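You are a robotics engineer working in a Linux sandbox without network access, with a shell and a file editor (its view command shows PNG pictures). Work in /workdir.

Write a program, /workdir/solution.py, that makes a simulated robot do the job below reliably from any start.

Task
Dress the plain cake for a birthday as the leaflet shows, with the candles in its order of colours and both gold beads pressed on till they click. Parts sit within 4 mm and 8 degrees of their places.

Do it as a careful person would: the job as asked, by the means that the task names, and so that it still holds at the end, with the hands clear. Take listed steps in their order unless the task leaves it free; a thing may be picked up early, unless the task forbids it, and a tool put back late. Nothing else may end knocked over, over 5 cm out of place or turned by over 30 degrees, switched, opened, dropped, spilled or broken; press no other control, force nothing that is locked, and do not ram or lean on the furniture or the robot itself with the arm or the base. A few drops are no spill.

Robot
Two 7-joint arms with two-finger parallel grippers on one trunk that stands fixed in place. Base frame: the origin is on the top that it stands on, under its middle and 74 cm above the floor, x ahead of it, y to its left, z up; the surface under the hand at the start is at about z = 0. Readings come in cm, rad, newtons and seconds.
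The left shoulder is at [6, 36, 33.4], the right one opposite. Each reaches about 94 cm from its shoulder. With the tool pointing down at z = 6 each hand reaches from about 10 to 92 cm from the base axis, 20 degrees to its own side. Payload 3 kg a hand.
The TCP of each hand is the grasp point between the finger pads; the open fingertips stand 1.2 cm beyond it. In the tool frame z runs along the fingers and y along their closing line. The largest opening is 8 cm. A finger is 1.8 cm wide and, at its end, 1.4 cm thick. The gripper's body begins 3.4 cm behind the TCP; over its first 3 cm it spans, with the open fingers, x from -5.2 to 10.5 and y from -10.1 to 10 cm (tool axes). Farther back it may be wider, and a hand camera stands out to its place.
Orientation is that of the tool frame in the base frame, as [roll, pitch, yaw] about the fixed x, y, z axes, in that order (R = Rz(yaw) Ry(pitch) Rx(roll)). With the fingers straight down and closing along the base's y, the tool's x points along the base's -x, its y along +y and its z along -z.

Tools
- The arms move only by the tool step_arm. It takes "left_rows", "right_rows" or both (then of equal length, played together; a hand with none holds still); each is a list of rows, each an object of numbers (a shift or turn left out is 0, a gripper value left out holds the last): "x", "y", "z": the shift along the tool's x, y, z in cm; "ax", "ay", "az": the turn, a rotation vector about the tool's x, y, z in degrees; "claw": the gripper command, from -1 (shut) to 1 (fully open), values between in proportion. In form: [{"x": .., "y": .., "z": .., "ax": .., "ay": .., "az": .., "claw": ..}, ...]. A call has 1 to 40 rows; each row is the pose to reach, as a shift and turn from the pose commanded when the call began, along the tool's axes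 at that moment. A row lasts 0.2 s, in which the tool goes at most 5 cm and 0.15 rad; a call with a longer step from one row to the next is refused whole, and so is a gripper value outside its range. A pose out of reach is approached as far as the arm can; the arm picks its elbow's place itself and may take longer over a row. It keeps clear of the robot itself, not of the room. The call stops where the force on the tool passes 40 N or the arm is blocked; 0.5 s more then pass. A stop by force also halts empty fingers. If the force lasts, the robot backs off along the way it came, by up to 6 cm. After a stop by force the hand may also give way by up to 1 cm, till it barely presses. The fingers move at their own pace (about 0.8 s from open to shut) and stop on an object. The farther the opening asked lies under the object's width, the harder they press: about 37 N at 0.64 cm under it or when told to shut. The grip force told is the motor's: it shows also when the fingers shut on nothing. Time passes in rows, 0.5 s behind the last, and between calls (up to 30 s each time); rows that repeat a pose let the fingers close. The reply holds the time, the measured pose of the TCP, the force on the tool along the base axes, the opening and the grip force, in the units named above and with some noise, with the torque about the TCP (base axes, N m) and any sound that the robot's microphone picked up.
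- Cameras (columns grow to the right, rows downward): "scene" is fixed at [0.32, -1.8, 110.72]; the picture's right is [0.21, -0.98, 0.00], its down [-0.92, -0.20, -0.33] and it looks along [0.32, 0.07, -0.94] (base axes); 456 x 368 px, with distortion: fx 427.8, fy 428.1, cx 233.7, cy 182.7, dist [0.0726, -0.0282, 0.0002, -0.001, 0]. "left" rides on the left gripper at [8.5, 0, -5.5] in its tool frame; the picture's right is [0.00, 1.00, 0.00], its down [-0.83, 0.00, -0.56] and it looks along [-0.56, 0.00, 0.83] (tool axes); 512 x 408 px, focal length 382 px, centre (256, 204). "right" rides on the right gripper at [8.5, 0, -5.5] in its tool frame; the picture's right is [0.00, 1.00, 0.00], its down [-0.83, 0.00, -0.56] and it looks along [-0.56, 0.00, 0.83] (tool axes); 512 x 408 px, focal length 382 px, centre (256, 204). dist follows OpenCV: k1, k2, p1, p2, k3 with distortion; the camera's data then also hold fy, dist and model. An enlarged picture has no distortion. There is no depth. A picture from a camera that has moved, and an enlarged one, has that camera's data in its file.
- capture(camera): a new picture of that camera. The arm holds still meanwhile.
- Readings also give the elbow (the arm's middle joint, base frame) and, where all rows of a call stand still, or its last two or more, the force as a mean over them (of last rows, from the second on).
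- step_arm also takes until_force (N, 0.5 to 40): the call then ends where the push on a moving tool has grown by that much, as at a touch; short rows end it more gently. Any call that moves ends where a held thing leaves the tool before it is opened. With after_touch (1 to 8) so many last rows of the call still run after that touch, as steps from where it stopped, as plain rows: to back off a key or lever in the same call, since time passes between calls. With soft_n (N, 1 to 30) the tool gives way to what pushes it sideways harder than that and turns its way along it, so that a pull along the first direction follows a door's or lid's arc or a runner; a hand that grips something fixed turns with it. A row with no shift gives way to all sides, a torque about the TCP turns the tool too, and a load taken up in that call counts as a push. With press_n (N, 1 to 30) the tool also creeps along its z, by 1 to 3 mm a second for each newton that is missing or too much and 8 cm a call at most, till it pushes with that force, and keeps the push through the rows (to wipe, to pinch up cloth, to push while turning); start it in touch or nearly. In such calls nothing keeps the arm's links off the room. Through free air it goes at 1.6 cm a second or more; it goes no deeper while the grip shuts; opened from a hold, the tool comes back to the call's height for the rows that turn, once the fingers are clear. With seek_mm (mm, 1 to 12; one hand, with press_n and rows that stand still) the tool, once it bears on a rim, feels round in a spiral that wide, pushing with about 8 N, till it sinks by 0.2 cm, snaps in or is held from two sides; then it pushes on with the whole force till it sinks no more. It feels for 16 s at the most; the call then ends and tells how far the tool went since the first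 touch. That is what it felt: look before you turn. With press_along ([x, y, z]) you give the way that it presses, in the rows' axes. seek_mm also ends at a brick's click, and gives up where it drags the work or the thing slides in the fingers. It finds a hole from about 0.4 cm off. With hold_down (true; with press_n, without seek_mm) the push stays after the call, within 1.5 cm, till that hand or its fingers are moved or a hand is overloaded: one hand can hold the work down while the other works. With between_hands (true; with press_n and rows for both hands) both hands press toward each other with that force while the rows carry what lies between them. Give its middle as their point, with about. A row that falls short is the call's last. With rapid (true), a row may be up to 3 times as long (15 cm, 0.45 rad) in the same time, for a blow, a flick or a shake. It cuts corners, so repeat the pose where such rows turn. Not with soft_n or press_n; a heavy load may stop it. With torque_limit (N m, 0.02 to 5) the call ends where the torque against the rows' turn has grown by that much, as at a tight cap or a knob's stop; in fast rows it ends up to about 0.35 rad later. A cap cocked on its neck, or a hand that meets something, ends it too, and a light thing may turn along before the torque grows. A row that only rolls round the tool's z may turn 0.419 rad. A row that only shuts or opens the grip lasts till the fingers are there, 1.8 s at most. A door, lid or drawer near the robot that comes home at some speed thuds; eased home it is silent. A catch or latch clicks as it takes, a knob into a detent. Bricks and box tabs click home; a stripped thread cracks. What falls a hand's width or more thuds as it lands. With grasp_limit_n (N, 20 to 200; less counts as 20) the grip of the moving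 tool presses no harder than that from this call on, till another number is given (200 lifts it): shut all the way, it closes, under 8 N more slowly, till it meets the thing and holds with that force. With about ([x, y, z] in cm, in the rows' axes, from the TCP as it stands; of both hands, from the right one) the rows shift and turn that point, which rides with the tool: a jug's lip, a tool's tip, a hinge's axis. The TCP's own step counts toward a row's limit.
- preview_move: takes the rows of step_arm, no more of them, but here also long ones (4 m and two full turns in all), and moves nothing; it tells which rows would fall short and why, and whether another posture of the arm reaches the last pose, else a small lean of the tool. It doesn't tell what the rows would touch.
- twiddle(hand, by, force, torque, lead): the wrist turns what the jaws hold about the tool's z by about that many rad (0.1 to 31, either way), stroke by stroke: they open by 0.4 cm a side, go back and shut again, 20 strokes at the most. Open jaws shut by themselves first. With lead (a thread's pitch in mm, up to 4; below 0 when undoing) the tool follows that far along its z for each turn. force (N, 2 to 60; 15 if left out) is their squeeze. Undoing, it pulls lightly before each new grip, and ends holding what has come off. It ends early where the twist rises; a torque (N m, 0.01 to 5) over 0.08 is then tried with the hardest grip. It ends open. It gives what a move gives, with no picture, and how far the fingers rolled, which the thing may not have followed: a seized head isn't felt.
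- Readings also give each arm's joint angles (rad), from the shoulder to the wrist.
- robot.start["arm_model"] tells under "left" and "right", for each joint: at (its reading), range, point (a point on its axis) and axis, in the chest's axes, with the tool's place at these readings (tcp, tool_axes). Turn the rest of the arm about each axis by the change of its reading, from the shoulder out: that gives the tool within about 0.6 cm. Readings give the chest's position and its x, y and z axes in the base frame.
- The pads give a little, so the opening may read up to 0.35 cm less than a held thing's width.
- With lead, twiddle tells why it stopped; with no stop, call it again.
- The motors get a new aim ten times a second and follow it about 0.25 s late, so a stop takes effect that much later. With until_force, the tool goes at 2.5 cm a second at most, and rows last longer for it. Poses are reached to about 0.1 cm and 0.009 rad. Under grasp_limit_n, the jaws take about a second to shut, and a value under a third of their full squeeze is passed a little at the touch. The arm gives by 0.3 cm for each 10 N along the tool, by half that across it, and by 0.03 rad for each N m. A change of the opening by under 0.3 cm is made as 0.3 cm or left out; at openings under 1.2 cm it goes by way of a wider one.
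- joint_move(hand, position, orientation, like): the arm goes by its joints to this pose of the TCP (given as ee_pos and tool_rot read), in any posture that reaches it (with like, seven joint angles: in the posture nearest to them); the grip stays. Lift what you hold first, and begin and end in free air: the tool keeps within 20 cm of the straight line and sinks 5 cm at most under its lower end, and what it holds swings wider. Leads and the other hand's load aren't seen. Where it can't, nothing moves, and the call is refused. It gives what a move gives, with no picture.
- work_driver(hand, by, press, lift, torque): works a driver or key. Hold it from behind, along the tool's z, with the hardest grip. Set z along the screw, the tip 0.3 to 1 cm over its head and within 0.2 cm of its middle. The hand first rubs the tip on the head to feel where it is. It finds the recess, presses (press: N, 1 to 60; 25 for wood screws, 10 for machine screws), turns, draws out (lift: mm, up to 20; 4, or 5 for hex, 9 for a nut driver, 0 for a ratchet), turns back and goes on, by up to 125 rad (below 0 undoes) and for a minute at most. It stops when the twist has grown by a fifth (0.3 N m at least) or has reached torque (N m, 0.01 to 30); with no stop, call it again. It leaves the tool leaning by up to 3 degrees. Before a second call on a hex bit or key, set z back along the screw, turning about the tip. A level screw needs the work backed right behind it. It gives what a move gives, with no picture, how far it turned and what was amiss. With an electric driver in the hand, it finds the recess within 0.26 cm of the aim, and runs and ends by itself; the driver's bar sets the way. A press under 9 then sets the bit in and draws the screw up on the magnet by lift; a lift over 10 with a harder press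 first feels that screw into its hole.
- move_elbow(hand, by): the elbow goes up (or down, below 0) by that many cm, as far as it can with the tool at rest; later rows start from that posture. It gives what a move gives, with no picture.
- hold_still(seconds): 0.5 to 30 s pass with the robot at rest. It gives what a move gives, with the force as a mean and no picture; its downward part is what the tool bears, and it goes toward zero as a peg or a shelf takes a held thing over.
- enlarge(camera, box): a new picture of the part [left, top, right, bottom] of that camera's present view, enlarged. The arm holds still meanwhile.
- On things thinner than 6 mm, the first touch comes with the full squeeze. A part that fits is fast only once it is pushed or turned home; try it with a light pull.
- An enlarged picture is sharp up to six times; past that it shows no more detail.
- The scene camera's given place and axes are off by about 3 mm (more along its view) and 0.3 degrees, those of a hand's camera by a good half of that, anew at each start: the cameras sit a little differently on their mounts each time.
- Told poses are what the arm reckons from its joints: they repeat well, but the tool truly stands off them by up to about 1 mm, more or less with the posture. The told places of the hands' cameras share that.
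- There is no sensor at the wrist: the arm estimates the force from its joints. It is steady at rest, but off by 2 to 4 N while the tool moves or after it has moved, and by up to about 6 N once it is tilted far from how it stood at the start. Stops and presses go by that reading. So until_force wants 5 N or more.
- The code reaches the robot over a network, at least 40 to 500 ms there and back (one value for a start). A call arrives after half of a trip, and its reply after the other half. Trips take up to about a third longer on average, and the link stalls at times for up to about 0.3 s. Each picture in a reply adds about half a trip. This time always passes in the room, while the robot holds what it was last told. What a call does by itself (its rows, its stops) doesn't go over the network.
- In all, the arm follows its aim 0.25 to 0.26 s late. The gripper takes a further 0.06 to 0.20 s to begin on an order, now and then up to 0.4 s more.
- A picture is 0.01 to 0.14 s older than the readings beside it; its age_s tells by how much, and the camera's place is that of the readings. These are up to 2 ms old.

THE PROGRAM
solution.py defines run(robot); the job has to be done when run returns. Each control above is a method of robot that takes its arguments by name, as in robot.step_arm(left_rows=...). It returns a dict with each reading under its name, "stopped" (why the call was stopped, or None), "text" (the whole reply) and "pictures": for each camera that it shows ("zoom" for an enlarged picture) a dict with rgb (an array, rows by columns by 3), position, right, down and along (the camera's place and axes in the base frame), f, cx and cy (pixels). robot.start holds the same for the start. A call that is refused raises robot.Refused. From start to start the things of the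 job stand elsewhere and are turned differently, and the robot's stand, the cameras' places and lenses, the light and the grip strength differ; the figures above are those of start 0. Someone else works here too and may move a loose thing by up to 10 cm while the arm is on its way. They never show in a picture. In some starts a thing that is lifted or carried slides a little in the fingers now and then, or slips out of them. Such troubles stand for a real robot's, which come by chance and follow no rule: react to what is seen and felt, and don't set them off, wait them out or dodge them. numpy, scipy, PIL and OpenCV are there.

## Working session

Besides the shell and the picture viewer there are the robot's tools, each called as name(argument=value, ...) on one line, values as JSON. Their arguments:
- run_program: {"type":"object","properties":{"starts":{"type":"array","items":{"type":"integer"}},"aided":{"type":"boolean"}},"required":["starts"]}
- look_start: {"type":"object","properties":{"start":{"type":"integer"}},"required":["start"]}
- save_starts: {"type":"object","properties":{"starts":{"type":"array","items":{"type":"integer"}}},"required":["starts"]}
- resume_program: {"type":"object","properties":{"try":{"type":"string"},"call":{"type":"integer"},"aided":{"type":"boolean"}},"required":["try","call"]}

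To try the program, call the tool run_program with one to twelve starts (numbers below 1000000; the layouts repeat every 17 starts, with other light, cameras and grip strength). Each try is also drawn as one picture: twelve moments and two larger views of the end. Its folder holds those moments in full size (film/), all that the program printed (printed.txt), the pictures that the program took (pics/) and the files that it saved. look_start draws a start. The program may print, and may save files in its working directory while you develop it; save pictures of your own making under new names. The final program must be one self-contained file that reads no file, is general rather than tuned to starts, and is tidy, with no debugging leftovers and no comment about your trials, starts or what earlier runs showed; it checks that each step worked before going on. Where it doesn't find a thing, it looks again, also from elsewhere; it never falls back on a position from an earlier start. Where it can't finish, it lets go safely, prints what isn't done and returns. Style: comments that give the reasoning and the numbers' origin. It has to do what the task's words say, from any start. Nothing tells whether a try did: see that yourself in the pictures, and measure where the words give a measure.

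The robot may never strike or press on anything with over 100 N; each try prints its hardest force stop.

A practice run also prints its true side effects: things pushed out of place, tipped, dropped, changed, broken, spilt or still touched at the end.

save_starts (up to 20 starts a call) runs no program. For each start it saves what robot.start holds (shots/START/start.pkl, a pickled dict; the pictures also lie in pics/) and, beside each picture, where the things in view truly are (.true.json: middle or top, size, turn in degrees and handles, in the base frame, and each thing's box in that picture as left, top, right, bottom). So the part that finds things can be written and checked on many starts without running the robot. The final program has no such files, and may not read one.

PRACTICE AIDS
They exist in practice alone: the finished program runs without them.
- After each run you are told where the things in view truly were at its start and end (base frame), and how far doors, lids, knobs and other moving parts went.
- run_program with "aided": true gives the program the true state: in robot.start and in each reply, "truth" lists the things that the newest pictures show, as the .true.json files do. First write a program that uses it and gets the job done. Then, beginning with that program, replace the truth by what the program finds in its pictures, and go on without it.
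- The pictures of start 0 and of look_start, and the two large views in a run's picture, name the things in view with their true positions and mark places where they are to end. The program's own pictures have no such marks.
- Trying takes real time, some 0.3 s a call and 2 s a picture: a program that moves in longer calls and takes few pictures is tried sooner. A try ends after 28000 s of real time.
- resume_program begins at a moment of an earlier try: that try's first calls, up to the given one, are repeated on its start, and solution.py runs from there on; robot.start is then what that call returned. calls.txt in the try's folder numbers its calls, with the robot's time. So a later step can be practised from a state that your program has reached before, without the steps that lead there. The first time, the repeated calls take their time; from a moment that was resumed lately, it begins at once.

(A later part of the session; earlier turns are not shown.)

```bash
cd /workdir; cat src/p1_base.py src/p2_fit.py
```

```text
import functools
import heapq
import itertools
from typing import NamedTuple

import cv2
import numpy as np
from scipy.optimize import linear_sum_assignment
from scipy.spatial.transform import Rotation

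# ---------------------------------------------------------------- geometry
# Lengths are in cm, angles in rad unless written with DEG. A pose is a 4 x 4 matrix.

DEG = np.pi / 180
EX, EY, EZ = np.eye(3)
norm = np.linalg.norm


class Trouble(Exception):
    """A step did not work out; the caller looks again and tries anew."""


def unit(v):
    v = np.asarray(v, float)
    return v / (norm(v, axis=-1, keepdims=True) + 1e-12)


def turn(vector):
    return Rotation.from_rotvec(vector).as_matrix()


def turn_z(angle):
    c, s, o = np.cos(angle), np.sin(angle), np.zeros(np.shape(angle))
    return np.stack([c, -s, o, s, c, o, o, o, o + 1], -1).reshape(np.shape(angle) + (3, 3))


def turn_y(angle):
    c, s, o = np.cos(angle), np.sin(angle), np.zeros(np.shape(angle))
    return np.stack([c, o, s, o, o + 1, o, -s, o, c], -1).reshape(np.shape(angle) + (3, 3))


def pose(position=(0, 0, 0), rotation=np.eye(3)):
    position, rotation = np.asarray(position, float), np.asarray(rotation, float)
    out = np.zeros(np.broadcast_shapes(position.shape[:-1], rotation.shape[:-2]) + (4, 4))
    out[..., :3, :3], out[..., :3, 3], out[..., 3, 3] = rotation, position, 1
    return out


def inverse(T):
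    back = np.swapaxes(T[..., :3, :3], -1, -2)
    return pose(-(back @ T[..., :3, 3:])[..., 0], back)


def apply(T, points):
    """Points (n x 3, or one) moved by a pose or by a stack of poses."""
    points = np.asarray(points, float)
    if points.ndim == 1:
        return T[..., :3, :3] @ points + T[..., :3, 3]
    return points @ np.swapaxes(T[..., :3, :3], -1, -2) + T[..., None, :3, 3]


def shifted(T, by):
    out = np.array(T)
    out[..., :3, 3] += by
    return out


def angle_between(a, b):
    return np.arccos(np.clip(np.sum(unit(a) * unit(b), -1), -1, 1))


def least_turn(a, b):
    """The shortest rotation that takes direction a to direction b."""
    axis = np.cross(a, b)
    if norm(axis) < 1e-6:
        axis = np.cross(a, EX if abs(a[0]) < 0.9 else EY)
    return turn(unit(axis) * angle_between(a, b))


def direction(azimuth, from_up):
    return np.array([np.cos(azimuth) * np.sin(from_up), np.sin(azimuth) * np.sin(from_up), np.cos(from_up)])


def corners(low, high):
    return np.array(list(itertools.product(*zip(low, high))), float)


def along_line(a, b, step):
    """Points from a to b, at most step apart."""
    return np.linspace(a, b, int(np.ceil(norm(np.subtract(b, a)) / step)) + 1)


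# ---------------------------------------------------------------- edge models
# Things are found by laying the edges of a model over a picture and moving the model till they agree.

class Lathe:
    """A solid of revolution about z. Its profile runs from the axis at the foot round to the axis at the top.

    A profile row is (radius, height, crease, rough): crease weighs the circle there where it is no outline
    (0: not seen), and rough is how far the real surface strays from the model up to the next row.
    """
    CELL = 0.02

    def __init__(self, profile, at=(0, 0, 0)):
        self.r, self.z, self.crease, self.rough = np.array(profile, float).T
        self.at = np.array(at, float)
        self.normal = unit(np.stack([np.diff(self.z), -np.diff(self.r)], 1))
        self.low = np.array([-self.r.max(), -self.r.max(), self.z.min()]) + at
        self.high = np.array([self.r.max(), self.r.max(), self.z.max()]) + at
        outline = np.stack([self.r, self.z - self.z.min()], 1) / self.CELL
        section = np.zeros(np.ceil(outline.max(0)[::-1]).astype(int) + 2, np.uint8)
        cv2.fillPoly(section, [np.round(outline).astype(np.int32)], 1)
        # Shrunk by two cells, so that a point on the surface does not hide itself.
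        self.section = cv2.erode(np.pad(section, ((2, 0), (0, 0))), np.ones((5, 5), np.uint8))[2:] > 0

    def radius_at(self, heights):
        """The outer radius at these heights, 0 beyond the ends."""
        share = (np.asarray(heights)[..., None] - self.z[:-1]) / (np.diff(self.z) + 1e-9)
        return np.where((share >= 0) & (share <= 1), self.r[:-1] + share * np.diff(self.r), 0).max(-1)

    def edges(self, eye, step):
        """Rows of (point, tangent, weight, rough) for outlines and creases, hidden or not."""
        eye = eye - self.at
        reach, bearing = np.hypot(eye[0], eye[1]) + 1e-9, np.arctan2(eye[1], eye[0])
        out, up = self.normal.T
        # A face is turned to the eye where out * reach * cos(azimuth - bearing) exceeds this.
        level = out * self.r[:-1] + up * (self.z[:-1] - eye[2])
        rows = []
        for i in np.flatnonzero(np.abs(level) < out * reach):
            count = max(1, round(np.hypot(self.r[i + 1] - self.r[i], self.z[i + 1] - self.z[i]) / step))
            for azimuth in bearing + np.arccos(level[i] / (out[i] * reach)) * np.array([1, -1]):
                a, b = ([self.r[k] * np.cos(azimuth), self.r[k] * np.sin(azimuth), self.z[k]] for k in (i, i + 1))
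                rows.append(line_edges(a, b, count, 1, self.rough[i]))
        for i in range(1, len(self.r) - 1):
            circle = circle_edges((0, 0, self.z[i]), self.r[i], step, 1, max(self.rough[i - 1:i + 1]))
            toward = (circle[:, 0] * eye[0] + circle[:, 1] * eye[1]) / self.r[i]
            before, after = out[i - 1] * toward > level[i - 1], out[i] * toward > level[i]
            convex = out[i - 1] * up[i] > up[i - 1] * out[i]
            circle[:, 6] = np.where(before & after, self.crease[i], (before ^ after) & convex)
            rows.append(circle[circle[:, 6] > 0])
        rows = np.vstack(rows)
        rows[:, :3] += self.at
        return rows

    def hides(self, points, eye):
        way = unit(eye - points)
        near, far = slab(points, way, self.low, self.high)
        hidden = np.zeros(len(points), bool)
        hit = far > near
        t = near[hit, None] + (far - near)[hit, None] * np.linspace(0.02, 0.98, 32)
        p = points[hit, None] + way[hit, None] * t[..., None] - self.at
        row = np.clip(np.round((p[..., 2] - self.z.min()) / self.CELL).astype(int), 0, len(self.section) - 1)
        column = np.round(np.hypot(p[..., 0], p[..., 1]) / self.CELL).astype(int)
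        hidden[hit] = self.section[row, np.minimum(column, self.section.shape[1] - 1)].any(1)
        return hidden


class Block:
    """A box that hides what lies behind it."""

    def __init__(self, low, high):
        self.low, self.high = np.array(low, float), np.array(high, float)

    def hides(self, points, eye):
        near, far = slab(points, unit(eye - points), self.low + 0.02, self.high - 0.02)
        return (far > near) & (near < norm(eye - points, axis=1))


def slab(start, way, low, high):
    """How far along each ray it enters and leaves a box."""
    way = np.where(np.abs(way) < 1e-9, 1e-9, way)
    a, b = (np.asarray(low) - start) / way, (np.asarray(high) - start) / way
    return np.maximum(np.minimum(a, b).max(1), 0), np.maximum(a, b).min(1)


def line_edges(a, b, count, weight, rough):
    a, b = np.asarray(a, float), np.asarray(b, float)
    rows = np.empty((count, 8))
    rows[:, :3] = a + (b - a) * ((np.arange(count) + 0.5) / count)[:, None]
    rows[:, 3:6], rows[:, 6], rows[:, 7] = (b - a) / count, weight, rough
    return rows


def circle_edges(centre, radius, step, weight, rough):
    count = max(8, round(2 * np.pi * radius / step))
    a = np.arange(count) * 2 * np.pi / count
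    rows = np.zeros((count, 8))
    rows[:, 0], rows[:, 1] = radius * np.cos(a), radius * np.sin(a)
    rows[:, 3], rows[:, 4] = -rows[:, 1] * 2 * np.pi / count, rows[:, 0] * 2 * np.pi / count
    rows[:, :3] += centre
    rows[:, 6], rows[:, 7] = weight, rough
    return rows


class Shape:
    """Solids and drawn edges of one rigid thing. grain (cm) is the finest detail needed to recognise it."""

    def __init__(self, centre, grain, step, solids=(), chains=(), circles=(), rough=0.0):
        self.centre, self.grain, self.step, self.solids = np.array(centre, float), grain, step, list(solids)
        drawn = [line_edges(a, b, max(1, round(norm(np.subtract(b, a)) / step)), 1, rough)
                 for chain in chains for a, b in zip(chain, chain[1:])]
        drawn += [circle_edges(at, radius, step, 1, rough) for at, radius in circles]
        self.drawn = np.vstack(drawn + [np.zeros((0, 8))])
        extremes = np.vstack([self.drawn[:, :3]] + [corners(solid.low, solid.high) for solid in self.solids])
        self.box = corners(extremes.min(0), extremes.max(0))
        self.reach = norm(extremes - self.centre, axis=1).max()

    def hides(self, T, points, eye):
        back = inverse(T)
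        points, eye = apply(back, points), apply(back, eye)
        hidden = np.zeros(len(points), bool)
        for solid in self.solids:
            hidden |= solid.hides(points, eye)
        return hidden

    def visible_edges(self, T, eye, screens):
        """The edges, in the base frame, that neither the thing itself nor a (shape, pose) in screens hides."""
        own_eye = apply(inverse(T), eye)
        rows = np.vstack([self.drawn] + [s.edges(own_eye, self.step) for s in self.solids if isinstance(s, Lathe)])
        rows[:, :3], rows[:, 3:6] = apply(T, rows[:, :3]), rows[:, 3:6] @ T[:3, :3].T
        sight = unit(apply(T, self.centre) - eye)
        for shape, place in [(self, T)] + screens:
            if norm(np.cross(apply(place, shape.centre) - eye, sight)) < shape.reach + self.reach:
                rows = rows[~shape.hides(place, rows[:, :3], eye)]
        return rows


class View:
    """A picture with its camera's pose (x right, y down, z ahead) and the things known to be in the way."""
    # Brightness and two colour differences. Colour counts more, because shadows change it least.
    CHANNELS = np.array([[1 / 3, 1 / 3, 1 / 3], [1.1, -1.1, 0], [0.55, 0.55, -1.1]], np.float32)

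    def __init__(self, rgb, camera, f, middle, screens=()):
        self.rgb, self.camera, self.f, self.middle = rgb, camera, f, np.array(middle, float)
        self.eye, self.size, self.screens = camera[:3, 3], np.array(rgb.shape[1::-1]), list(screens)
        self._levels, self._maps = {}, {}

    def project(self, points):
        p = apply(inverse(self.camera), points)
        return self.middle + self.f * p[..., :2] / np.maximum(p[..., 2:], 0.1)

    def ray(self, pixels):
        p = (np.asarray(pixels, float) - self.middle) / self.f
        return np.concatenate([p, np.ones_like(p[..., :1])], -1) @ self.camera[:3, :3].T

    def on_level(self, pixels, height):
        ray = self.ray(pixels)
        return self.eye + ray * (height - self.eye[2]) / np.minimum(ray[..., 2:], -1e-3)

    def shows(self, pixels, border=0):
        return ((pixels >= border) & (pixels <= self.size - 1 - border)).all(-1)

    def pixels_per_cm(self, point):
        return self.f / max((point - self.eye) @ self.camera[:3, 2], 1)

    def slopes(self, level):
        """Colour gradients relative to the brightness, in the picture shrunk by 2 ** level."""
        if level not in self._levels:
            small = cv2.resize(self.rgb.astype(np.float32), None, fx=0.5 ** level, fy=0.5 ** level,
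                               interpolation=cv2.INTER_AREA)
            image = cv2.GaussianBlur(cv2.transform(small, self.CHANNELS), (0, 0), 0.7 if level else 1.0)
            light = cv2.blur(image[..., 0], (7, 7))[..., None] + 25
            gx, gy = (cv2.Sobel(image, -1, dx, 1 - dx, scale=1 / 8) / light for dx in (1, 0))
            self._levels[level] = np.stack([(gx * gx).sum(2), (gx * gy).sum(2), (gy * gy).sum(2)], -1)
        return self._levels[level]

    def edge_maps(self, level):
        """For 12 directions of an edge's normal: how clearly such an edge runs within a pixel of each place."""
        if level not in self._maps:
            maps = [clearness(edge_strength(self.slopes(level), np.cos(a), np.sin(a)))
                    for a in np.arange(12) * np.pi / 12]
            self._maps[level] = np.array([cv2.GaussianBlur(m, (0, 0), 0.6) for m in maps], np.float32)
        return self._maps[level]

    def pixel_motion(self, points, pivot):
        """How the pixels of points move with a shift and a small turn about the pivot: n x 2 x 6."""
        p = apply(inverse(self.camera), points)
        axes = self.camera[:3, :3].T
        shift = self.f / p[:, 2, None, None] * (axes[:2] - (p[:, :2] / p[:, 2:])[..., None] * axes[2])
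        return np.concatenate([shift, np.cross((points - pivot)[:, None], shift)], 2)


def edge_strength(slopes, nx, ny):
    """The gradient across an edge with this normal, less the gradient along it."""
    xx, xy, yy = np.moveaxis(slopes, -1, 0)
    across = np.maximum(xx * nx * nx + 2 * xy * nx * ny + yy * ny * ny, 0)
    return np.maximum(np.sqrt(across) - 1.5 * np.sqrt(np.maximum(xx + yy - across, 0)), 0)


def clearness(strength):
    """0 for grain and shading (about 1 % a pixel), near 1 for a real edge (5 % and more)."""
    return strength ** 2 / (strength ** 2 + 0.025 ** 2)


class Estimate:
    """A thing's pose and what is unknown about it.

    The columns of spread are one-sigma changes (shift, then turn about the shape's centre). What no column
    holds stays fixed: that is how "stands on the table" or "lies between the pads" is told to the fit.
    """

    def __init__(self, shape, T, spread):
        self.shape, self.T, self.spread = shape, T, spread
        self.support = 0.0      # the share of the model's visible edges that the last picture bore out
        self.evidence = 0.0     # cm of edge borne out less cm of edge missed, over all pictures
        self.exposed = 0.0      # cm of edge that the last picture should have shown

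    @classmethod
    def about(cls, shape, T, shift, tilt, pivot=None):
        """With these sigmas (one or three each) along the frame's axes and about them, through the pivot."""
        spread = np.diag(np.concatenate([np.broadcast_to(shift, 3), np.broadcast_to(tilt, 3)]))
        if pivot is not None:
            spread[:3, 3:] = np.cross(spread[3:, 3:], apply(T, shape.centre) - pivot).T
        return cls(shape, T, spread)

    @property
    def centre(self):
        return apply(self.T, self.shape.centre)

    def changed(self, amounts, spread=None):
        change, pivot = self.spread @ amounts, self.centre
        T = pose(pivot + change[:3], turn(change[3:])) @ shifted(self.T, -pivot)
        out = Estimate(self.shape, T, self.spread if spread is None else spread)
        out.support, out.evidence = self.support, self.evidence
        return out

    def moved(self, by):
        out = Estimate(self.shape, by @ self.T, np.kron(np.eye(2), by[:3, :3]) @ self.spread)
        out.support, out.evidence = self.support, self.evidence
        return out

    def favoured(self, evidence):
        self.evidence = evidence
        return self

    def loosened(self, shift, tilt=0.0):
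        """The same, less certain by that much."""
        wider = np.hstack([self.spread, Estimate.about(self.shape, self.T, shift, tilt).spread])
        return self.changed(np.zeros(self.spread.shape[1]), np.linalg.qr(wider.T, mode='r').T)

    def in_view(self, view, screens):
        """Visible edges: points, pixels, normals in the picture, weights (cm as seen) and roughness (pixels)."""
        rows = self.shape.visible_edges(self.T, view.eye, view.screens + list(screens))
        pixels = view.project(rows[:, :3])
        rows, pixels = rows[view.shows(pixels, 3)], pixels[view.shows(pixels, 3)]
        run, scale = view.project(rows[:, :3] + rows[:, 3:6]) - pixels, view.pixels_per_cm(self.centre)
        normals = unit(np.stack([run[:, 1], -run[:, 0]], 1))
        return rows[:, :3], pixels, normals, rows[:, 6] * norm(run, axis=1) / scale, rows[:, 7] * scale

    def coarse_level(self, view):
        return int(max(0, np.round(np.log2(view.pixels_per_cm(self.centre) * self.shape.grain))))

    def slid(self, view, screens=()):
        """Shifted across the picture, within three sigmas, to where most edges agree; with a rough score."""
        level = self.coarse_level(view)
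        maps, k = view.edge_maps(level), 0.5 ** level
        _, pixels, normals, weights, _ = self.in_view(view, screens)
        motion = view.pixel_motion(self.centre[None], self.centre)[0] @ self.spread * k
        cover = motion @ motion.T + 0.5 * np.eye(2)
        rx, ry = np.minimum(np.ceil(3 * np.sqrt(np.diag(cover))), 60).astype(int)
        maps = np.pad(maps, ((0, 0), (ry, ry + 1), (rx, rx + 1)))
        bins = np.round(np.arctan2(normals[:, 1], normals[:, 0]) * 12 / np.pi).astype(int) % 12
        score = np.zeros((2 * ry + 1, 2 * rx + 1), np.float32)
        for (x, y), b, w in zip(np.round((pixels + 0.5) * k - 0.5).astype(int), bins, weights):
            score += w * maps[b, y:y + 2 * ry + 1, x:x + 2 * rx + 1]
        shifts = np.stack(np.meshgrid(np.arange(-rx, rx + 1), np.arange(-ry, ry + 1)), -1)
        oddness = (shifts @ np.linalg.inv(cover) * shifts).sum(2)
        score -= (0.35 + 0.01 * oddness) * weights.sum()
        best = np.unravel_index(np.argmax(score), score.shape)
        return motion.T @ np.linalg.solve(cover - 0.49 * np.eye(2), shifts[best]), score[best]

    def fitted(self, views, amounts=None, screens=()):
        """Moved till its edges lie on those of the views, from coarse to fine (reweighted least squares)."""
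        count = self.spread.shape[1]
        amounts = np.zeros(count) if amounts is None else amounts
        for finer, window in ((0, 2.5), (0, 1.5), (1, 2.0), (1, 1.5), (2, 2.0), (3, 1.5), (3, 1.2)):
            now = self.changed(amounts)
            found = [now.offsets(view, screens, max(0, now.coarse_level(view) - finer), window) for view in views]
            motion, offset, weight, clear, scale = (np.concatenate(column) for column in zip(*found))
            motion = motion @ self.spread
            # Neighbouring edge points err alike, so all together count as 30 independent ones.
            trust = 30 * weight * clear / (weight.sum() + 1e-9)
            step = np.zeros(count)
            for width in (3.0, 2.0, 1.5):
                w = trust / (1 + ((offset - motion @ step) / width) ** 2) ** 2
                knowledge = motion.T * w @ motion + np.eye(count)
                step = np.linalg.solve(knowledge, motion.T @ (w * offset) - amounts)
            amounts = amounts + step
        borne_out = weight @ (clear / (1 + ((offset - motion @ step) / 1.5) ** 4))
        out = self.changed(amounts, self.spread @ np.linalg.cholesky(np.linalg.inv(knowledge)))
        out.support, out.exposed = borne_out / (weight.sum() + 1e-9), weight.sum()
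        out.evidence += borne_out - weight.sum() * (0.4 + 0.005 * amounts @ amounts)
        return out

    def offsets(self, view, screens, level, window):
        """For each edge point, how far along its normal the picture's edge lies, in units of the expected error."""
        points, pixels, normals, weights, rough = self.in_view(view, screens)
        if not len(points):
            return np.zeros((0, 6)), *np.zeros((4, 0))
        k = 0.5 ** level
        window, error = np.hypot(window, rough * k), np.hypot(0.7, rough * k)
        steps = np.arange(-int(2.5 * window.max()) - 3, int(2.5 * window.max()) + 4)
        places = (((pixels + 0.5) * k - 0.5)[:, None] + steps[:, None] * normals[:, None]).astype(np.float32)
        slopes = cv2.remap(view.slopes(level), places, None, cv2.INTER_LINEAR)
        strength = edge_strength(slopes, normals[:, :1], normals[:, 1:])
        # An edge is a narrow peak; shading and gleams are wide, and cancel against their values 3 pixels aside.
        before, middle, after = strength[:, 2:-4], strength[:, 3:-3], strength[:, 4:-2]
        sharp = np.maximum(middle - (strength[:, :-6] + strength[:, 6:]) / 2, 0)
        merit = ((middle >= before) & (middle > after)) * clearness(1.5 * sharp) * sharp ** 0.2
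        merit *= np.exp(-0.5 * (steps[3:-3] / window[:, None]) ** 2)
        i = np.arange(len(points)), np.argmax(merit, 1)
        peak = 0.5 * (before[i] - after[i]) / np.minimum(before[i] - 2 * middle[i] + after[i], -1e-9)
        offset = steps[3:-3][i[1]] + np.clip(peak, -0.5, 0.5)
        motion = np.einsum('ni,nij->nj', normals, view.pixel_motion(points, self.centre)) * k
        return motion / error[:, None], offset / error, weights, clearness(1.5 * sharp[i]) * (merit[i] > 0), error


def best_fits(guesses, view, keep, screens=()):
    """The guesses that suit the view best after fitting, the best first."""
    slid = [(guess, *guess.slid(view, screens)) for guess in guesses]
    slid.sort(key=lambda entry: -entry[2] - entry[0].evidence)
    fits = [guess.fitted([view], amounts, screens) for guess, amounts, _ in slid[:keep]]
    return sorted(fits, key=lambda fit: -fit.evidence)
```

```bash
cd /workdir; cat src/p3_body.py src/p4_parts.py
```

```text
# ---------------------------------------------------------------- the robot's body
# The links and ranges are those of robot.start["arm_model"], written for the right arm with all joints at zero.
# The left arm is the same with its four rolling joints counted the other way round.

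SHOULDER = {'left': np.array([6, 36, 33.39]), 'right': np.array([6, -36, 33.39])}
SENSE = {'left': np.array([-1, 1, -1, 1, -1, 1, -1]), 'right': np.ones(7)}
UPPER_ARM, FOREARM, WRIST = np.array([[8.25, 0, 31.6], [-8.25, 0, 38.4], [-8.8, 0, 20.7]])
# Joint 4 stops short of the stretched arm, and joints 3 and 5 short of postures that twist the arm into itself.
LOWEST, HIGHEST = np.array([[-2.862, -1.728, -1.5, 0.6, -2.4, -0.576, -3.648],
                            [2.862, 1.728, 1.5, 3.037, 2.4, 3.124, 2.077]])
# Balls (x, y, z, radius) that enclose the three links, each from its first joint.
LINK_BALLS = [np.array(balls, float) for balls in (
    [(0, 0, 19, 7), (4, 0, 27, 7.5)],
    [(0, 0, 0, 9), (-8.25, 0, 10, 7), (-8.25, 0, 19, 7), (-8.25, 0, 28, 7.5)],
    [(0, 5, 0, 7), (0, -5, 0, 7), (-8.8, 0, -1, 6), (-8.8, 0, 5, 5.5)])]

# The hand as boxes in the tool frame, mirrored in y: lowest corner, highest corner, whether it moves with the
# finger (then y counts from the pad), and the margin kept round it, which grows with the distance from the TCP.
HAND = np.array([
    (-0.9, 0, -0.9, 0.9, 1.45, 1.2, 1, 0),          # fingertip, with the pad as its inner face
    (-1.05, 0.75, -3.5, 1.05, 2.65, -0.6, 1, 0.1),  # finger
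    (-2.4, 0, -5, 2.4, 10.2, -3.4, 0, 0.3),         # body, in three slices
    (-2.8, 0, -7, 2.8, 10.2, -5, 0, 0.3),
    (-3.2, 0, -10.5, 3.2, 10.2, -7, 0, 0.3),
    (-5.2, 0, -7.9, -3.1, 1.65, -4.3, 0, 0.2),      # box on its back
    (2.4, 0, -10, 8, 1.2, -5.5, 0, 0.4),            # camera's stalk
    (7.4, 0, -8.2, 10.7, 1.3, -4.6, 0, 0.4),        # camera
    (-4.6, 0, -17, 4.6, 9.5, -10.5, 0, 0.8)])       # last link
PAD_LOW, PAD_HIGH = HAND[0, [0, 2]], HAND[0, [3, 5]]

# The hand's camera as told (x right, y down, z ahead), and the slope of half its picture's height.
CAMERA_LEAN = np.arctan2(0.5625, 0.8268)
MOUNT = pose((8.51, 0, -5.555), turn_y(-CAMERA_LEAN) @ turn_z(np.pi / 2))
HALF_VIEW = np.array([256, 204]) / 382


def tool_rotation(yaw, pitch):
    """Fingers down, closing line level. At yaw 0 the camera is on the robot's side; pitch lowers the camera."""
    return turn_z(yaw) @ turn_y(np.pi - np.asarray(pitch))


def hand_outline():
    """Points along the edges of the hand's boxes: rows of x, y, z, the finger's side (or 0) and the margin."""
    rows = []
    for box in HAND:
        ends = corners(box[:3] if box[6] else box[:3] - EY * box[4], box[3:6])
        lines = [along_line(a, b, 0.7 if box[6] else 2.2) for a, b in itertools.combinations(ends, 2)
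                 if np.count_nonzero(a != b) == 1]
        points = np.unique(np.vstack(lines), axis=0)
        rows += [[x, y * side, z, box[6] * side, box[7]] for x, y, z in points for side in (1, -1)[:1 + int(box[6])]]
    return np.array(rows, np.float32)


HAND_OUTLINE = hand_outline()
FINGERTIPS = HAND_OUTLINE[:, 4] == 0


def hand_boxes(opening):
    boxes = []
    for box in HAND:
        if box[6]:
            low, high = box[:3] + EY * opening / 2, box[3:6] + EY * opening / 2
            boxes += [(low, high), (low - EY * (low[1] + high[1]), high - EY * (low[1] + high[1]))]
        else:
            boxes.append((box[:3] - EY * box[4], box[3:6]))
    return boxes


def room_to_hand(points, openings, boxes=HAND):
    """How far points (... x n x 3, in the tool frame) are from the hand and its margins."""
    x, y, z = np.moveaxis(points, -1, 0)
    room = np.full(x.shape, np.inf, x.dtype)
    for box in boxes.astype(x.dtype):
        gaps = (np.maximum(np.maximum(box[i] - v, v - box[i + 3]), 0)
                for i, v in enumerate((x, np.abs(y) - box[6] * openings / 2, z)))
        room = np.minimum(room, np.sqrt(sum(gap * gap for gap in gaps)) - box[7])
    return room


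def moved_balls(T, balls):
    centres = apply(T, balls[:, :3])
    return np.concatenate([centres, np.broadcast_to(balls[:, 3:], centres.shape[:-1] + (1,))], -1)


def forward(side, joints):
    """The tool's poses and the balls round the arm at these joint angles."""
    q = np.moveaxis(joints * SENSE[side], -1, 0)
    upper = pose(SHOULDER[side], turn_z(q[0]) @ turn_y(q[1]) @ turn_z(q[2]))
    fore = upper @ pose(UPPER_ARM, turn_y(q[3]))
    wrist = fore @ pose(FOREARM, turn_z(q[4]) @ turn_y(q[5]))
    balls = np.concatenate([moved_balls(T, b) for T, b in zip((upper, fore, wrist), LINK_BALLS)], -2)
    return wrist @ pose(WRIST, turn_z(q[6])), balls


def postures(side, tools, count):
    """For each tool pose, joint angles that reach it and their costs (inf where there are none).

    The arm has one joint to spare, so the last one is stepped through count values and the rest follow in closed form.
    """
    q7 = np.linspace(LOWEST[6], HIGHEST[6], count) * SENSE[side][6]
    R6 = tools[..., None, :3, :3] @ turn_z(-q7)
    to_wrist = tools[..., None, :3, 3] - R6 @ WRIST - SHOULDER[side]
    seen = np.einsum('...ij,...i->...j', R6, to_wrist)
    a, b, span = norm(UPPER_ARM), norm(FOREARM), norm(to_wrist, axis=-1)
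    with np.errstate(invalid='ignore'):
        q4 = np.arccos((span ** 2 - a * a - b * b) / (2 * a * b)) + np.arcsin(8.25 / a) + np.arcsin(8.25 / b)
        folded = turn_y(-q4) @ UPPER_ARM + FOREARM
        roll = np.arcsin(-seen[..., 1] / folded[..., 0])
    found = []
    for q5 in (roll, np.copysign(np.pi, roll) - roll):
        q6 = np.arctan2(folded[..., 0] * np.cos(q5), folded[..., 2]) - np.arctan2(seen[..., 0], seen[..., 2])
        R3 = R6 @ turn_y(-q6) @ turn_z(-q5) @ turn_y(-q4)
        way = np.where(R3[..., 2, 0] < 0, 1, -1)
        q1, q3 = (np.arctan2(way * y, way * x) for y, x in ((R3[..., 1, 2], R3[..., 0, 2]),
                                                            (R3[..., 2, 1], -R3[..., 2, 0])))
        q2 = way * np.arccos(np.clip(R3[..., 2, 2], -1, 1))
        q = np.stack([q1, q2, q3, q4, q5, (q6 + 1.8) % (2 * np.pi) - 1.8, q7 + 0 * q1], -1) * SENSE[side]
        spare = np.minimum(q - LOWEST, HIGHEST - q)
        # Far from the stops, little twisted, the elbow high and the wrist well off the shoulder.
        cost = (0.06 / np.maximum(spare, 0.01)).sum(-1) + 0.08 * (q1 ** 2 + q3 ** 2 + q5 ** 2)
        cost += 0.02 * (a - R3[..., 2, :] @ UPPER_ARM) + 0.1 * np.maximum(28 - span, 0)
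        found.append((q, np.where((spare > 0.08).all(-1) & (span > 22), cost, np.inf)))
    return np.concatenate([q for q, _ in found], -2), np.concatenate([cost for _, cost in found], -1)


def posture_costs(side, tools):
    """The cost of the best posture for each tool pose; nearly equal poses are worked out once."""
    keys = np.round(tools[:, :3].reshape(-1, 12) / np.tile([0.05, 0.05, 0.05, 3], 3))
    _, first, index = np.unique(keys, axis=0, return_index=True, return_inverse=True)
    return postures(side, tools[first], 48)[1].min(-1)[index.ravel()]


def posture_near(side, tool, joints):
    """The posture for a tool pose that lies nearest to these joint angles, or None."""
    q, cost = postures(side, tool, 300)
    q, cost = q[np.isfinite(cost)], cost[np.isfinite(cost)]
    return q[np.argmin(norm(q - joints, axis=1) + 0.1 * cost)] if len(q) else None


class Prism:
    """A box with rounded upright edges; with the full radius, a cylinder."""

    def __init__(self, T, low, high, radius=0.0):
        self.middle = T @ pose(np.add(low, high) / 2)
        self.back = inverse(self.middle).astype(np.float32)
        self.half, self.radius = np.subtract(high, low).astype(np.float32) / 2, radius
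        ends = apply(T, corners(low, high))
        self.low, self.high = ends.min(0), ends.max(0)

    def distance(self, points):
        beyond = np.abs(points @ self.back[:3, :3].T + self.back[:3, 3]) - self.half
        beside = np.hypot(*np.maximum(beyond[:, :2].T + self.radius, 0)) - self.radius
        return np.hypot(np.maximum(beside, 0), np.maximum(beyond[:, 2], 0))


class World:
    """What is in the way: the table (z = 0), prisms and balls. Rooms are told up to a cap."""

    def __init__(self, prisms=(), balls=()):
        self.prisms, self.balls = list(prisms), np.reshape(balls, (-1, 4))

    def __add__(self, other):
        return World(self.prisms + other.prisms, np.vstack([self.balls, other.balls]))

    def room_to_prisms(self, points, cap):
        flat = points.reshape(-1, 3)
        room, low, high = np.minimum(flat[:, 2], cap), flat.min(0) - cap, flat.max(0) + cap
        for prism in self.prisms:
            if (prism.low < high).all() and (prism.high > low).all():
                near = np.flatnonzero(flat[:, 2] < prism.high[2] + cap)
                room[near] = np.minimum(room[near], prism.distance(flat[near]))
        return room.reshape(points.shape[:-1])

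    def room(self, points, cap):
        """How far points are from everything."""
        to_balls = norm(points[..., None, :] - self.balls[:, :3], axis=-1) - self.balls[:, 3]
        return np.minimum(self.room_to_prisms(points, cap), to_balls.min(-1, initial=cap))

    def ball_room(self, balls, cap):
        return (self.room(balls[..., :3], cap + balls[..., 3].max()) - balls[..., 3]).min(-1)

    def hand_room(self, tools, openings, cap):
        """For each tool pose: the room between fingertips and surfaces, and that everywhere else."""
        tools, rooms = tools.astype(np.float32), np.zeros((2, len(tools)))
        openings = np.broadcast_to(openings, len(tools)).astype(np.float32)[:, None]
        heights = tools[:, 2, :3] @ HAND_OUTLINE[:, :3].T + tools[:, 2, 3:]
        heights += tools[:, 2, 1:2] * openings / 2 * HAND_OUTLINE[:, 3]
        above = np.flatnonzero(heights.min(1) > 0)
        for i in np.array_split(above, len(above) // 200 + 1) if len(above) else ():
            points = apply(tools[i], HAND_OUTLINE[:, :3])
            points += (tools[i, :3, 1] * openings[i] / 2)[:, None] * HAND_OUTLINE[:, 3:4]
            room = self.room_to_prisms(points, cap + 1) - HAND_OUTLINE[:, 4]
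            gaps = np.maximum(points.min((0, 1)) - self.balls[:, :3], self.balls[:, :3] - points.max((0, 1)))
            balls = self.balls[gaps.max(1) < self.balls[:, 3] + cap + 1].astype(np.float32)
            to_balls = room_to_hand(apply(inverse(tools[i]).astype(np.float32), balls[:, :3]), openings[i])
            rooms[0, i] = room[:, FINGERTIPS].min(1)
            rooms[1, i] = np.minimum(room[:, ~FINGERTIPS].min(1), (to_balls - balls[:, 3]).min(1, initial=cap))
        return np.minimum(rooms, cap)

    def in_sight(self, eye, point, beyond):
        """Whether the line from the eye is free up to that far before the point."""
        return self.room(along_line(point + unit(eye - point) * beyond, eye, 0.5), 1).min() > 0.2


def hand_world(tool, opening):
    return World([Prism(tool, low, high) for low, high in hand_boxes(opening)])


# ---------------------------------------------------------------- the things of the job
# All sizes are measured from the things. Each has z up and its origin under its middle, as it is to stand.

# Colours as (log red / green, log green / blue), which light and shade leave nearly unchanged.
TINTS = {'white': (0, 0), 'gold': (0.25, 0.9), 'pink': (0.45, -0.15), 'teal': (-0.45, 0.03), 'wood': (0.13, 0.21),
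         'red': (0.85, 0.07), 'yellow': (0.16, 0.97), 'green': (-0.75, 0.55), 'blue': (-0.57, -0.54),
         'purple': (0.31, -0.65)}
CANDLE_COLOURS = ('red', 'yellow', 'green', 'blue', 'purple')


def cake_top(filled=()):
    """The pink rings round the cake's holes; where a holder covers one, the rim of its cup, which is as wide."""
    return Shape((0, 0, CAKE_TOP), 0.08, 0.15, circles=[((*hole, 9.1 if hole in filled else 7.52), radius)
                                                        for hole in POLE_HOLES + HOLDER_HOLES for radius in (0.83, 0.52)])


def rectangle(x0, x1, y0, y1, z):
    return [(x0, y0, z), (x1, y0, z), (x1, y1, z), (x0, y1, z), (x0, y0, z)]


POLE_PROFILE = [
    (0, 0, 0, 0), (0.1, 0, 0.5, 0), (0.3, 0.6, 0, 0), (0.3, 2.3, 0.3, 0), (0.75, 2.3, 0.6, 0), (0.75, 2.6, 0.6, 0),
    (0.3, 2.6, 0.3, 0), (0.3, 9.5, 0.3, 0), (0.65, 9.5, 0.6, 0), (0.65, 10.8, 0.6, 0), (0.3, 10.8, 0.3, 0),
    (0.3, 14.88, 0.3, 0), (0.18, 15, 0.5, 0), (0, 15, 0, 0)]
SLEEVE_PROFILE = [(0.36, 0, 1, 0), (0.65, 0, 0.7, 0), (0.65, 3, 0.7, 0), (0.36, 3, 1, 0), (0.36, 0, 1, 0)]
BEAD_PROFILE = [
    (0, 0.9, 0, 0), (0.325, 0.9, 0, 0), (0.325, 0, 2, 0), (0.586, 0, 0, 0), (0.8, 0.25, 0, 0), (0.84, 0.77, 0, 0),
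    (0.83, 1.19, 0, 0), (0.61, 1.55, 0, 0), (0.2, 1.69, 0, 0), (0, 1.7, 0, 0)]
HOLDER_PROFILE = [
    (0, 0, 0, 0), (0.075, 0, 0.5, 0), (0.24, 0.55, 0, 0), (0.24, 2.11, 0.4, 0), (0.93, 2.11, 0, 0.03),
    (1.03, 2.11, 0.6, 0.03), (1.03, 2.41, 0.6, 0.03), (0.93, 2.41, 0, 0), (0.82, 2.41, 0.4, 0), (0.82, 3.7, 0.7, 0),
    (0.52, 3.7, 1, 0), (0.52, 2.41, 0, 0), (0, 2.41, 0, 0)]
CANDLE_PROFILE = [
    (0, 0, 0, 0), (0.4, 0, 0.5, 0.02), (0.47, 0.1, 0, 0.03), (0.47, 5.8, 0, 0.02), (0.1, 6.5, 0, 0),
    (0.06, 6.5, 0, 0), (0.06, 7.2, 0, 0), (0, 7.2, 0, 0)]

# The cake's y points from the arc of holders to the banner. The holders' holes run from left to right.
CAKE_TOP = 7.5
POLE_HOLES = [(-6, 3.6), (6, 3.6)]
HOLDER_HOLES = [(6.2 * np.sin(a * DEG), -6.2 * np.cos(a * DEG)) for a in (-74, -37, 0, 37, 74)]
CAKE_BULK = Shape((0, 0, 3.75), 1, 1, [Lathe([(0, 0, 0, 0), (9.2, 0, 0, 0), (9.2, 7.5, 0, 0), (0, 7.5, 0, 0)])])
# The piped rosettes round its rim.
RIM_RADIUS = 8.55
ROSETTES = np.array([(RIM_RADIUS * np.cos(a), RIM_RADIUS * np.sin(a), 7.7, 0.7) for a in np.arange(0, 360, 5) * DEG])

# The leaflet's sheet, from the middle of its lower edge: A3, with the frames of eight panels, leaning back.
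LEAFLET = Shape((0, 15, 0), 0.3, 0.5, rough=0.04, chains=[
    rectangle(-21, 21, 0, 29.7, 0), rectangle(-20, 20, 0.75, 26.75, 0), [(-20, 13.7, 0), (20, 13.7, 0)],
    *([(x, 0.75, 0), (x, 26.75, 0)] for x in (-10, 0, 10))])
LEAFLET_LEAN = 60 * DEG
# The middles of the five candles, from left to right, in its picture of the finished cake.
DRAWN_CANDLES = np.array([(2.64, 7.9, 0), (3.16, 6.9, 0), (4.4, 6.5, 0), (5.92, 6.5, 0), (7.12, 7.1, 0)])


class Grip(NamedTuple):
    """A way to hold a part, or a stack of them."""
    held: np.ndarray        # the part's pose in the tool frame
    width: np.ndarray       # the opening that the part leaves
    opening: np.ndarray     # the opening to come and go with
    cost: np.ndarray

    def at(self, index):
        return Grip(*(field[index] for field in self))

    @property
    def lengthwise(self):
        return np.abs(self.held[..., 1, 2]) > 0.7


def side_grips(half_thickness, low, high, opening):
    """Grips across a part, between two heights of it, with its axis at any angle in the plane of the pads.

    The pads have to lie on a good length of that stretch, and keep 1.5 mm off anything thicker beside it.
    """
    middle = (low + high) / 2
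    half = float(half_thickness(0.0, middle))
    plane = np.stack(np.meshgrid(np.arange(-3, 3.01, 0.1), np.arange(-4, 4, 0.05)), -1).reshape(-1, 2)
    bulges = plane[half_thickness(plane[:, 0], plane[:, 1] + middle) > half + 0.03]
    stretch = np.outer(np.arange(low, high, 0.04) - middle, (0, 1))
    offsets = np.stack(np.meshgrid(np.arange(-9, 10) * 0.1, np.arange(-3, 19) * 0.1), -1).reshape(-1, 1, 2)
    for angle in np.arange(0, 360, 10) * DEG:
        R = turn_y(angle)[::2, ::2]
        near, line = bulges @ R.T + offsets, stretch @ R.T + offsets
        fouled = ((np.abs(near[..., 0]) < PAD_HIGH[0] + 0.15) & (near[..., 1] < PAD_HIGH[1] + 0.15)).any(1)
        inset = np.minimum(line - PAD_LOW, PAD_HIGH - line).min(2)
        length, inset = 0.04 * (inset > 0.1).sum(1), inset.max(1)
        costs = 0.6 / np.clip(length, 0.1, 1.6) + 0.2 / np.clip(inset, 0.1, 0.8) + 0.05 * np.abs(offsets[:, 0, 0])
        costs[fouled | (length < 0.45) | (inset < 0.3)] = np.inf
        # The best offset and some unlike it, since the table or a neighbour may forbid the best.
        for _ in range(8):
            best = np.argmin(costs)
            if np.isfinite(costs[best]):
                x, z = offsets[best, 0]
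                yield Grip(pose((x, 0, z), turn_y(angle)) @ pose(-EZ * middle), 2 * half, opening, costs[best])
            costs[norm(offsets[:, 0] - offsets[best, 0], axis=1) < 0.28] = np.inf


def end_grips(points, length, leans, tilts):
    """Grips on both ends of a part that lies, for where the fingers find no room at its sides."""
    for point, lean, tilt, depth in itertools.product(points, leans, tilts, (0.5, 0.7, 0.85)):
        rotation = turn_y(lean * DEG) @ turn(EX * tilt * DEG)
        yield Grip(pose(EZ * depth, rotation) @ pose(-np.array(point)), length, length + 0.9, 1 + depth)


def lathe_balls(lathe):
    heights = along_line(lathe.low[2], lathe.high[2], 0.4)
    radii = lathe.radius_at(heights[:, None] + np.linspace(-0.2, 0.2, 9)).max(1)
    heights = np.clip(heights, lathe.low[2] + 0.7 * radii, lathe.high[2] - 0.7 * radii)
    return np.column_stack([np.outer(heights, EZ) + lathe.at, radii])


class Kind:
    """A sort of round part.

    rests are the tilts (degrees) at which it stays put when loose, the handiest first, and leans those at which
    it may be propped; stretches are the (lowest, highest) heights to grip it at; the part goes entry cm deep
    into or over what takes it; squeeze is in N.
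    """
    spins = pose(rotation=turn_z(np.arange(0, 360, 10) * DEG))
    round = True

    def __init__(self, name, colours, shape, rests, leans, stretches, opening, entry, squeeze=25):
        self.name, self.colours, self.shape, self.stretches = name, colours, shape, stretches
        self.rests, self.leans, self.opening, self.entry, self.squeeze = rests, leans, opening, entry, squeeze
        self.balls = self.make_balls()

    def make_balls(self):
        return lathe_balls(self.shape.solids[0])

    def make_grips(self):
        def half_thickness(aside, height):
            return np.sqrt(np.maximum(self.shape.solids[0].radius_at(height) ** 2 - aside ** 2, 0))
        grips = [grip for stretch in self.stretches for grip in side_grips(half_thickness, *stretch, self.opening)]
        if self is HOLDER:
            grips += end_grips([self.shape.centre], 3.7, (-20, 0, 20, 40), (-100, -90, -80, 80, 90, 100))
        return grips

    def grips(self):
        """All grips in which the part keeps off the gripper's body."""
        grips = Grip(*map(np.array, zip(*self.make_grips())))
        room = room_to_hand(apply(grips.held, self.balls[:, :3]), 0, HAND[2:]) - self.balls[:, 3]
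        return grips.at(room.min(1) > 0.2)

    def resting(self, place, azimuth, tilt):
        """The pose with its centre over a place and its lowest point on it, tilted toward an azimuth."""
        R = turn_z(azimuth) @ (turn_y(tilt) if self.round else turn(EX * tilt))
        solid = self.shape.solids[0]
        drop = (solid.r * np.sin(tilt) - (solid.z - self.shape.centre[2]) * np.cos(tilt)).max()
        return pose(place + EZ * drop - R @ self.shape.centre, R)

    def squared(self, T):
        """A round part's pose, spun about its axis so that its y is level."""
        if not self.round:
            return T
        return pose(T[:3, 3], turn_z(np.arctan2(T[1, 2], T[0, 2])) @ turn_y(angle_between(T[:3, 2], EZ)))


class BannerKind(Kind):
    """Two sleeves, 12 cm apart along x, and a web between them."""
    spins = pose(rotation=turn_z(np.array([0, np.pi])))
    round = False

    def make_balls(self):
        web = [(x, 0, z, 0.25) for x in np.linspace(-5, 5, 15) for z in (0.3, 1.5, 2.7)]
        return np.vstack([lathe_balls(sleeve) for sleeve in self.shape.solids[:2]] + [web])

    def make_grips(self):
        def half_thickness(aside, height):
            return 0.15 + 0 * (aside + height)
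        grips = [grip for stretch in self.stretches for grip in side_grips(half_thickness, *stretch, self.opening)
                 if abs(grip.held[2, 2]) > 0.7]
        # Lying flat, it is taken by a sleeve's ends: the web would buckle if squeezed edge to edge.
        return grips + list(end_grips([(-6.3, 0, 1.5), (6.3, 0, 1.5)], 3, range(0, 360, 15), (-90, 90)))


POLE = Kind('pole', ['gold'], Shape((0, 0, 7.5), 0.08, 0.2, [Lathe(POLE_PROFILE)]),
            rests=[90], leans=[80, 100], stretches=[(11.8, 14.8), (5, 8)], opening=2.4, entry=2.3)
BANNER = BannerKind('banner', ['pink'], Shape(
    (0, 0, 1.5), 0.1, 0.2, [Lathe(SLEEVE_PROFILE, (x, 0, 0)) for x in (-6, 6)] + [
        Block((-5.4, -0.15, 0.1), (5.4, 0.15, 2.9))],
    chains=[[(-5.35, y, z), (5.35, y, z)] for y in (-0.15, 0.15) for z in (0.1, 2.9)]),
    rests=[0, 90], leans=[15, 75], stretches=[(1.3, 2.9), (0.1, 1.7)], opening=1.8, entry=4.2)
# The squeeze has to pass the 25 N that a push fit may take on to the bead.
BEAD = Kind('bead', ['gold'], Shape((0, 0, 0.85), 0.04, 0.08, [Lathe(BEAD_PROFILE)]),
            rests=[0, 88, 124, 180], leans=[], stretches=[(0.3, 1.2)], opening=2.6, entry=0.85, squeeze=37)
HOLDER = Kind('holder', ['white'], Shape((0, 0, 1.85), 0.07, 0.12, [Lathe(HOLDER_PROFILE)]),
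              rests=[100, 180], leans=[0, 25, 50, 75, 125, 150], stretches=[(2.45, 3.7), (0.55, 2.1)], opening=2.9,
              entry=2.11)
CANDLE = Kind('candle', CANDLE_COLOURS, Shape((0, 0, 3.6), 0.1, 0.15, [Lathe(CANDLE_PROFILE)]),
              rests=[90], leans=[70, 110], stretches=[(3.6, 5.8), (0.3, 2.5)], opening=2.1, entry=1.3)


class Board:
    """One of the two boards that the parts come on: its racks (their middles in y) and what stands in them."""
    PLATE = (-12.5, -12, 0), (12.5, 12, 0.8)

    def __init__(self, racks, kind, slots, holes=(), pegs=()):
        self.kind, self.slots = kind, np.array(slots, float)
        self.racks = [((-11, y - 1.5, 0.8), (11, y + 1.5, 3.2)) for y in racks]
        self.pegs = np.reshape([(x, y, z, 0.35) for x, y in pegs for z in (1, 1.5, 2)], (-1, 4))
        blocks = [Block(*rack) for rack in self.racks]
        outlines = [rectangle(low[0], high[0], low[1], high[1], high[2]) for low, high in [self.PLATE] + self.racks]
        self.shape = Shape((0, 0, 0.8), 0.25, 0.4, blocks, outlines, [((x, y, 3.2), 0.33) for x, y in holes])


BOARDS = (Board([7], POLE, [(x, 7, 0.9) for x in (-5, 5)], pegs=[(-6, -1), (6, -1)]),
          Board([4, -6], CANDLE, [(4.4 * k, 4, 0.8) for k in range(-2, 3)], [(4.4 * k, -6) for k in range(-2, 3)]))
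```

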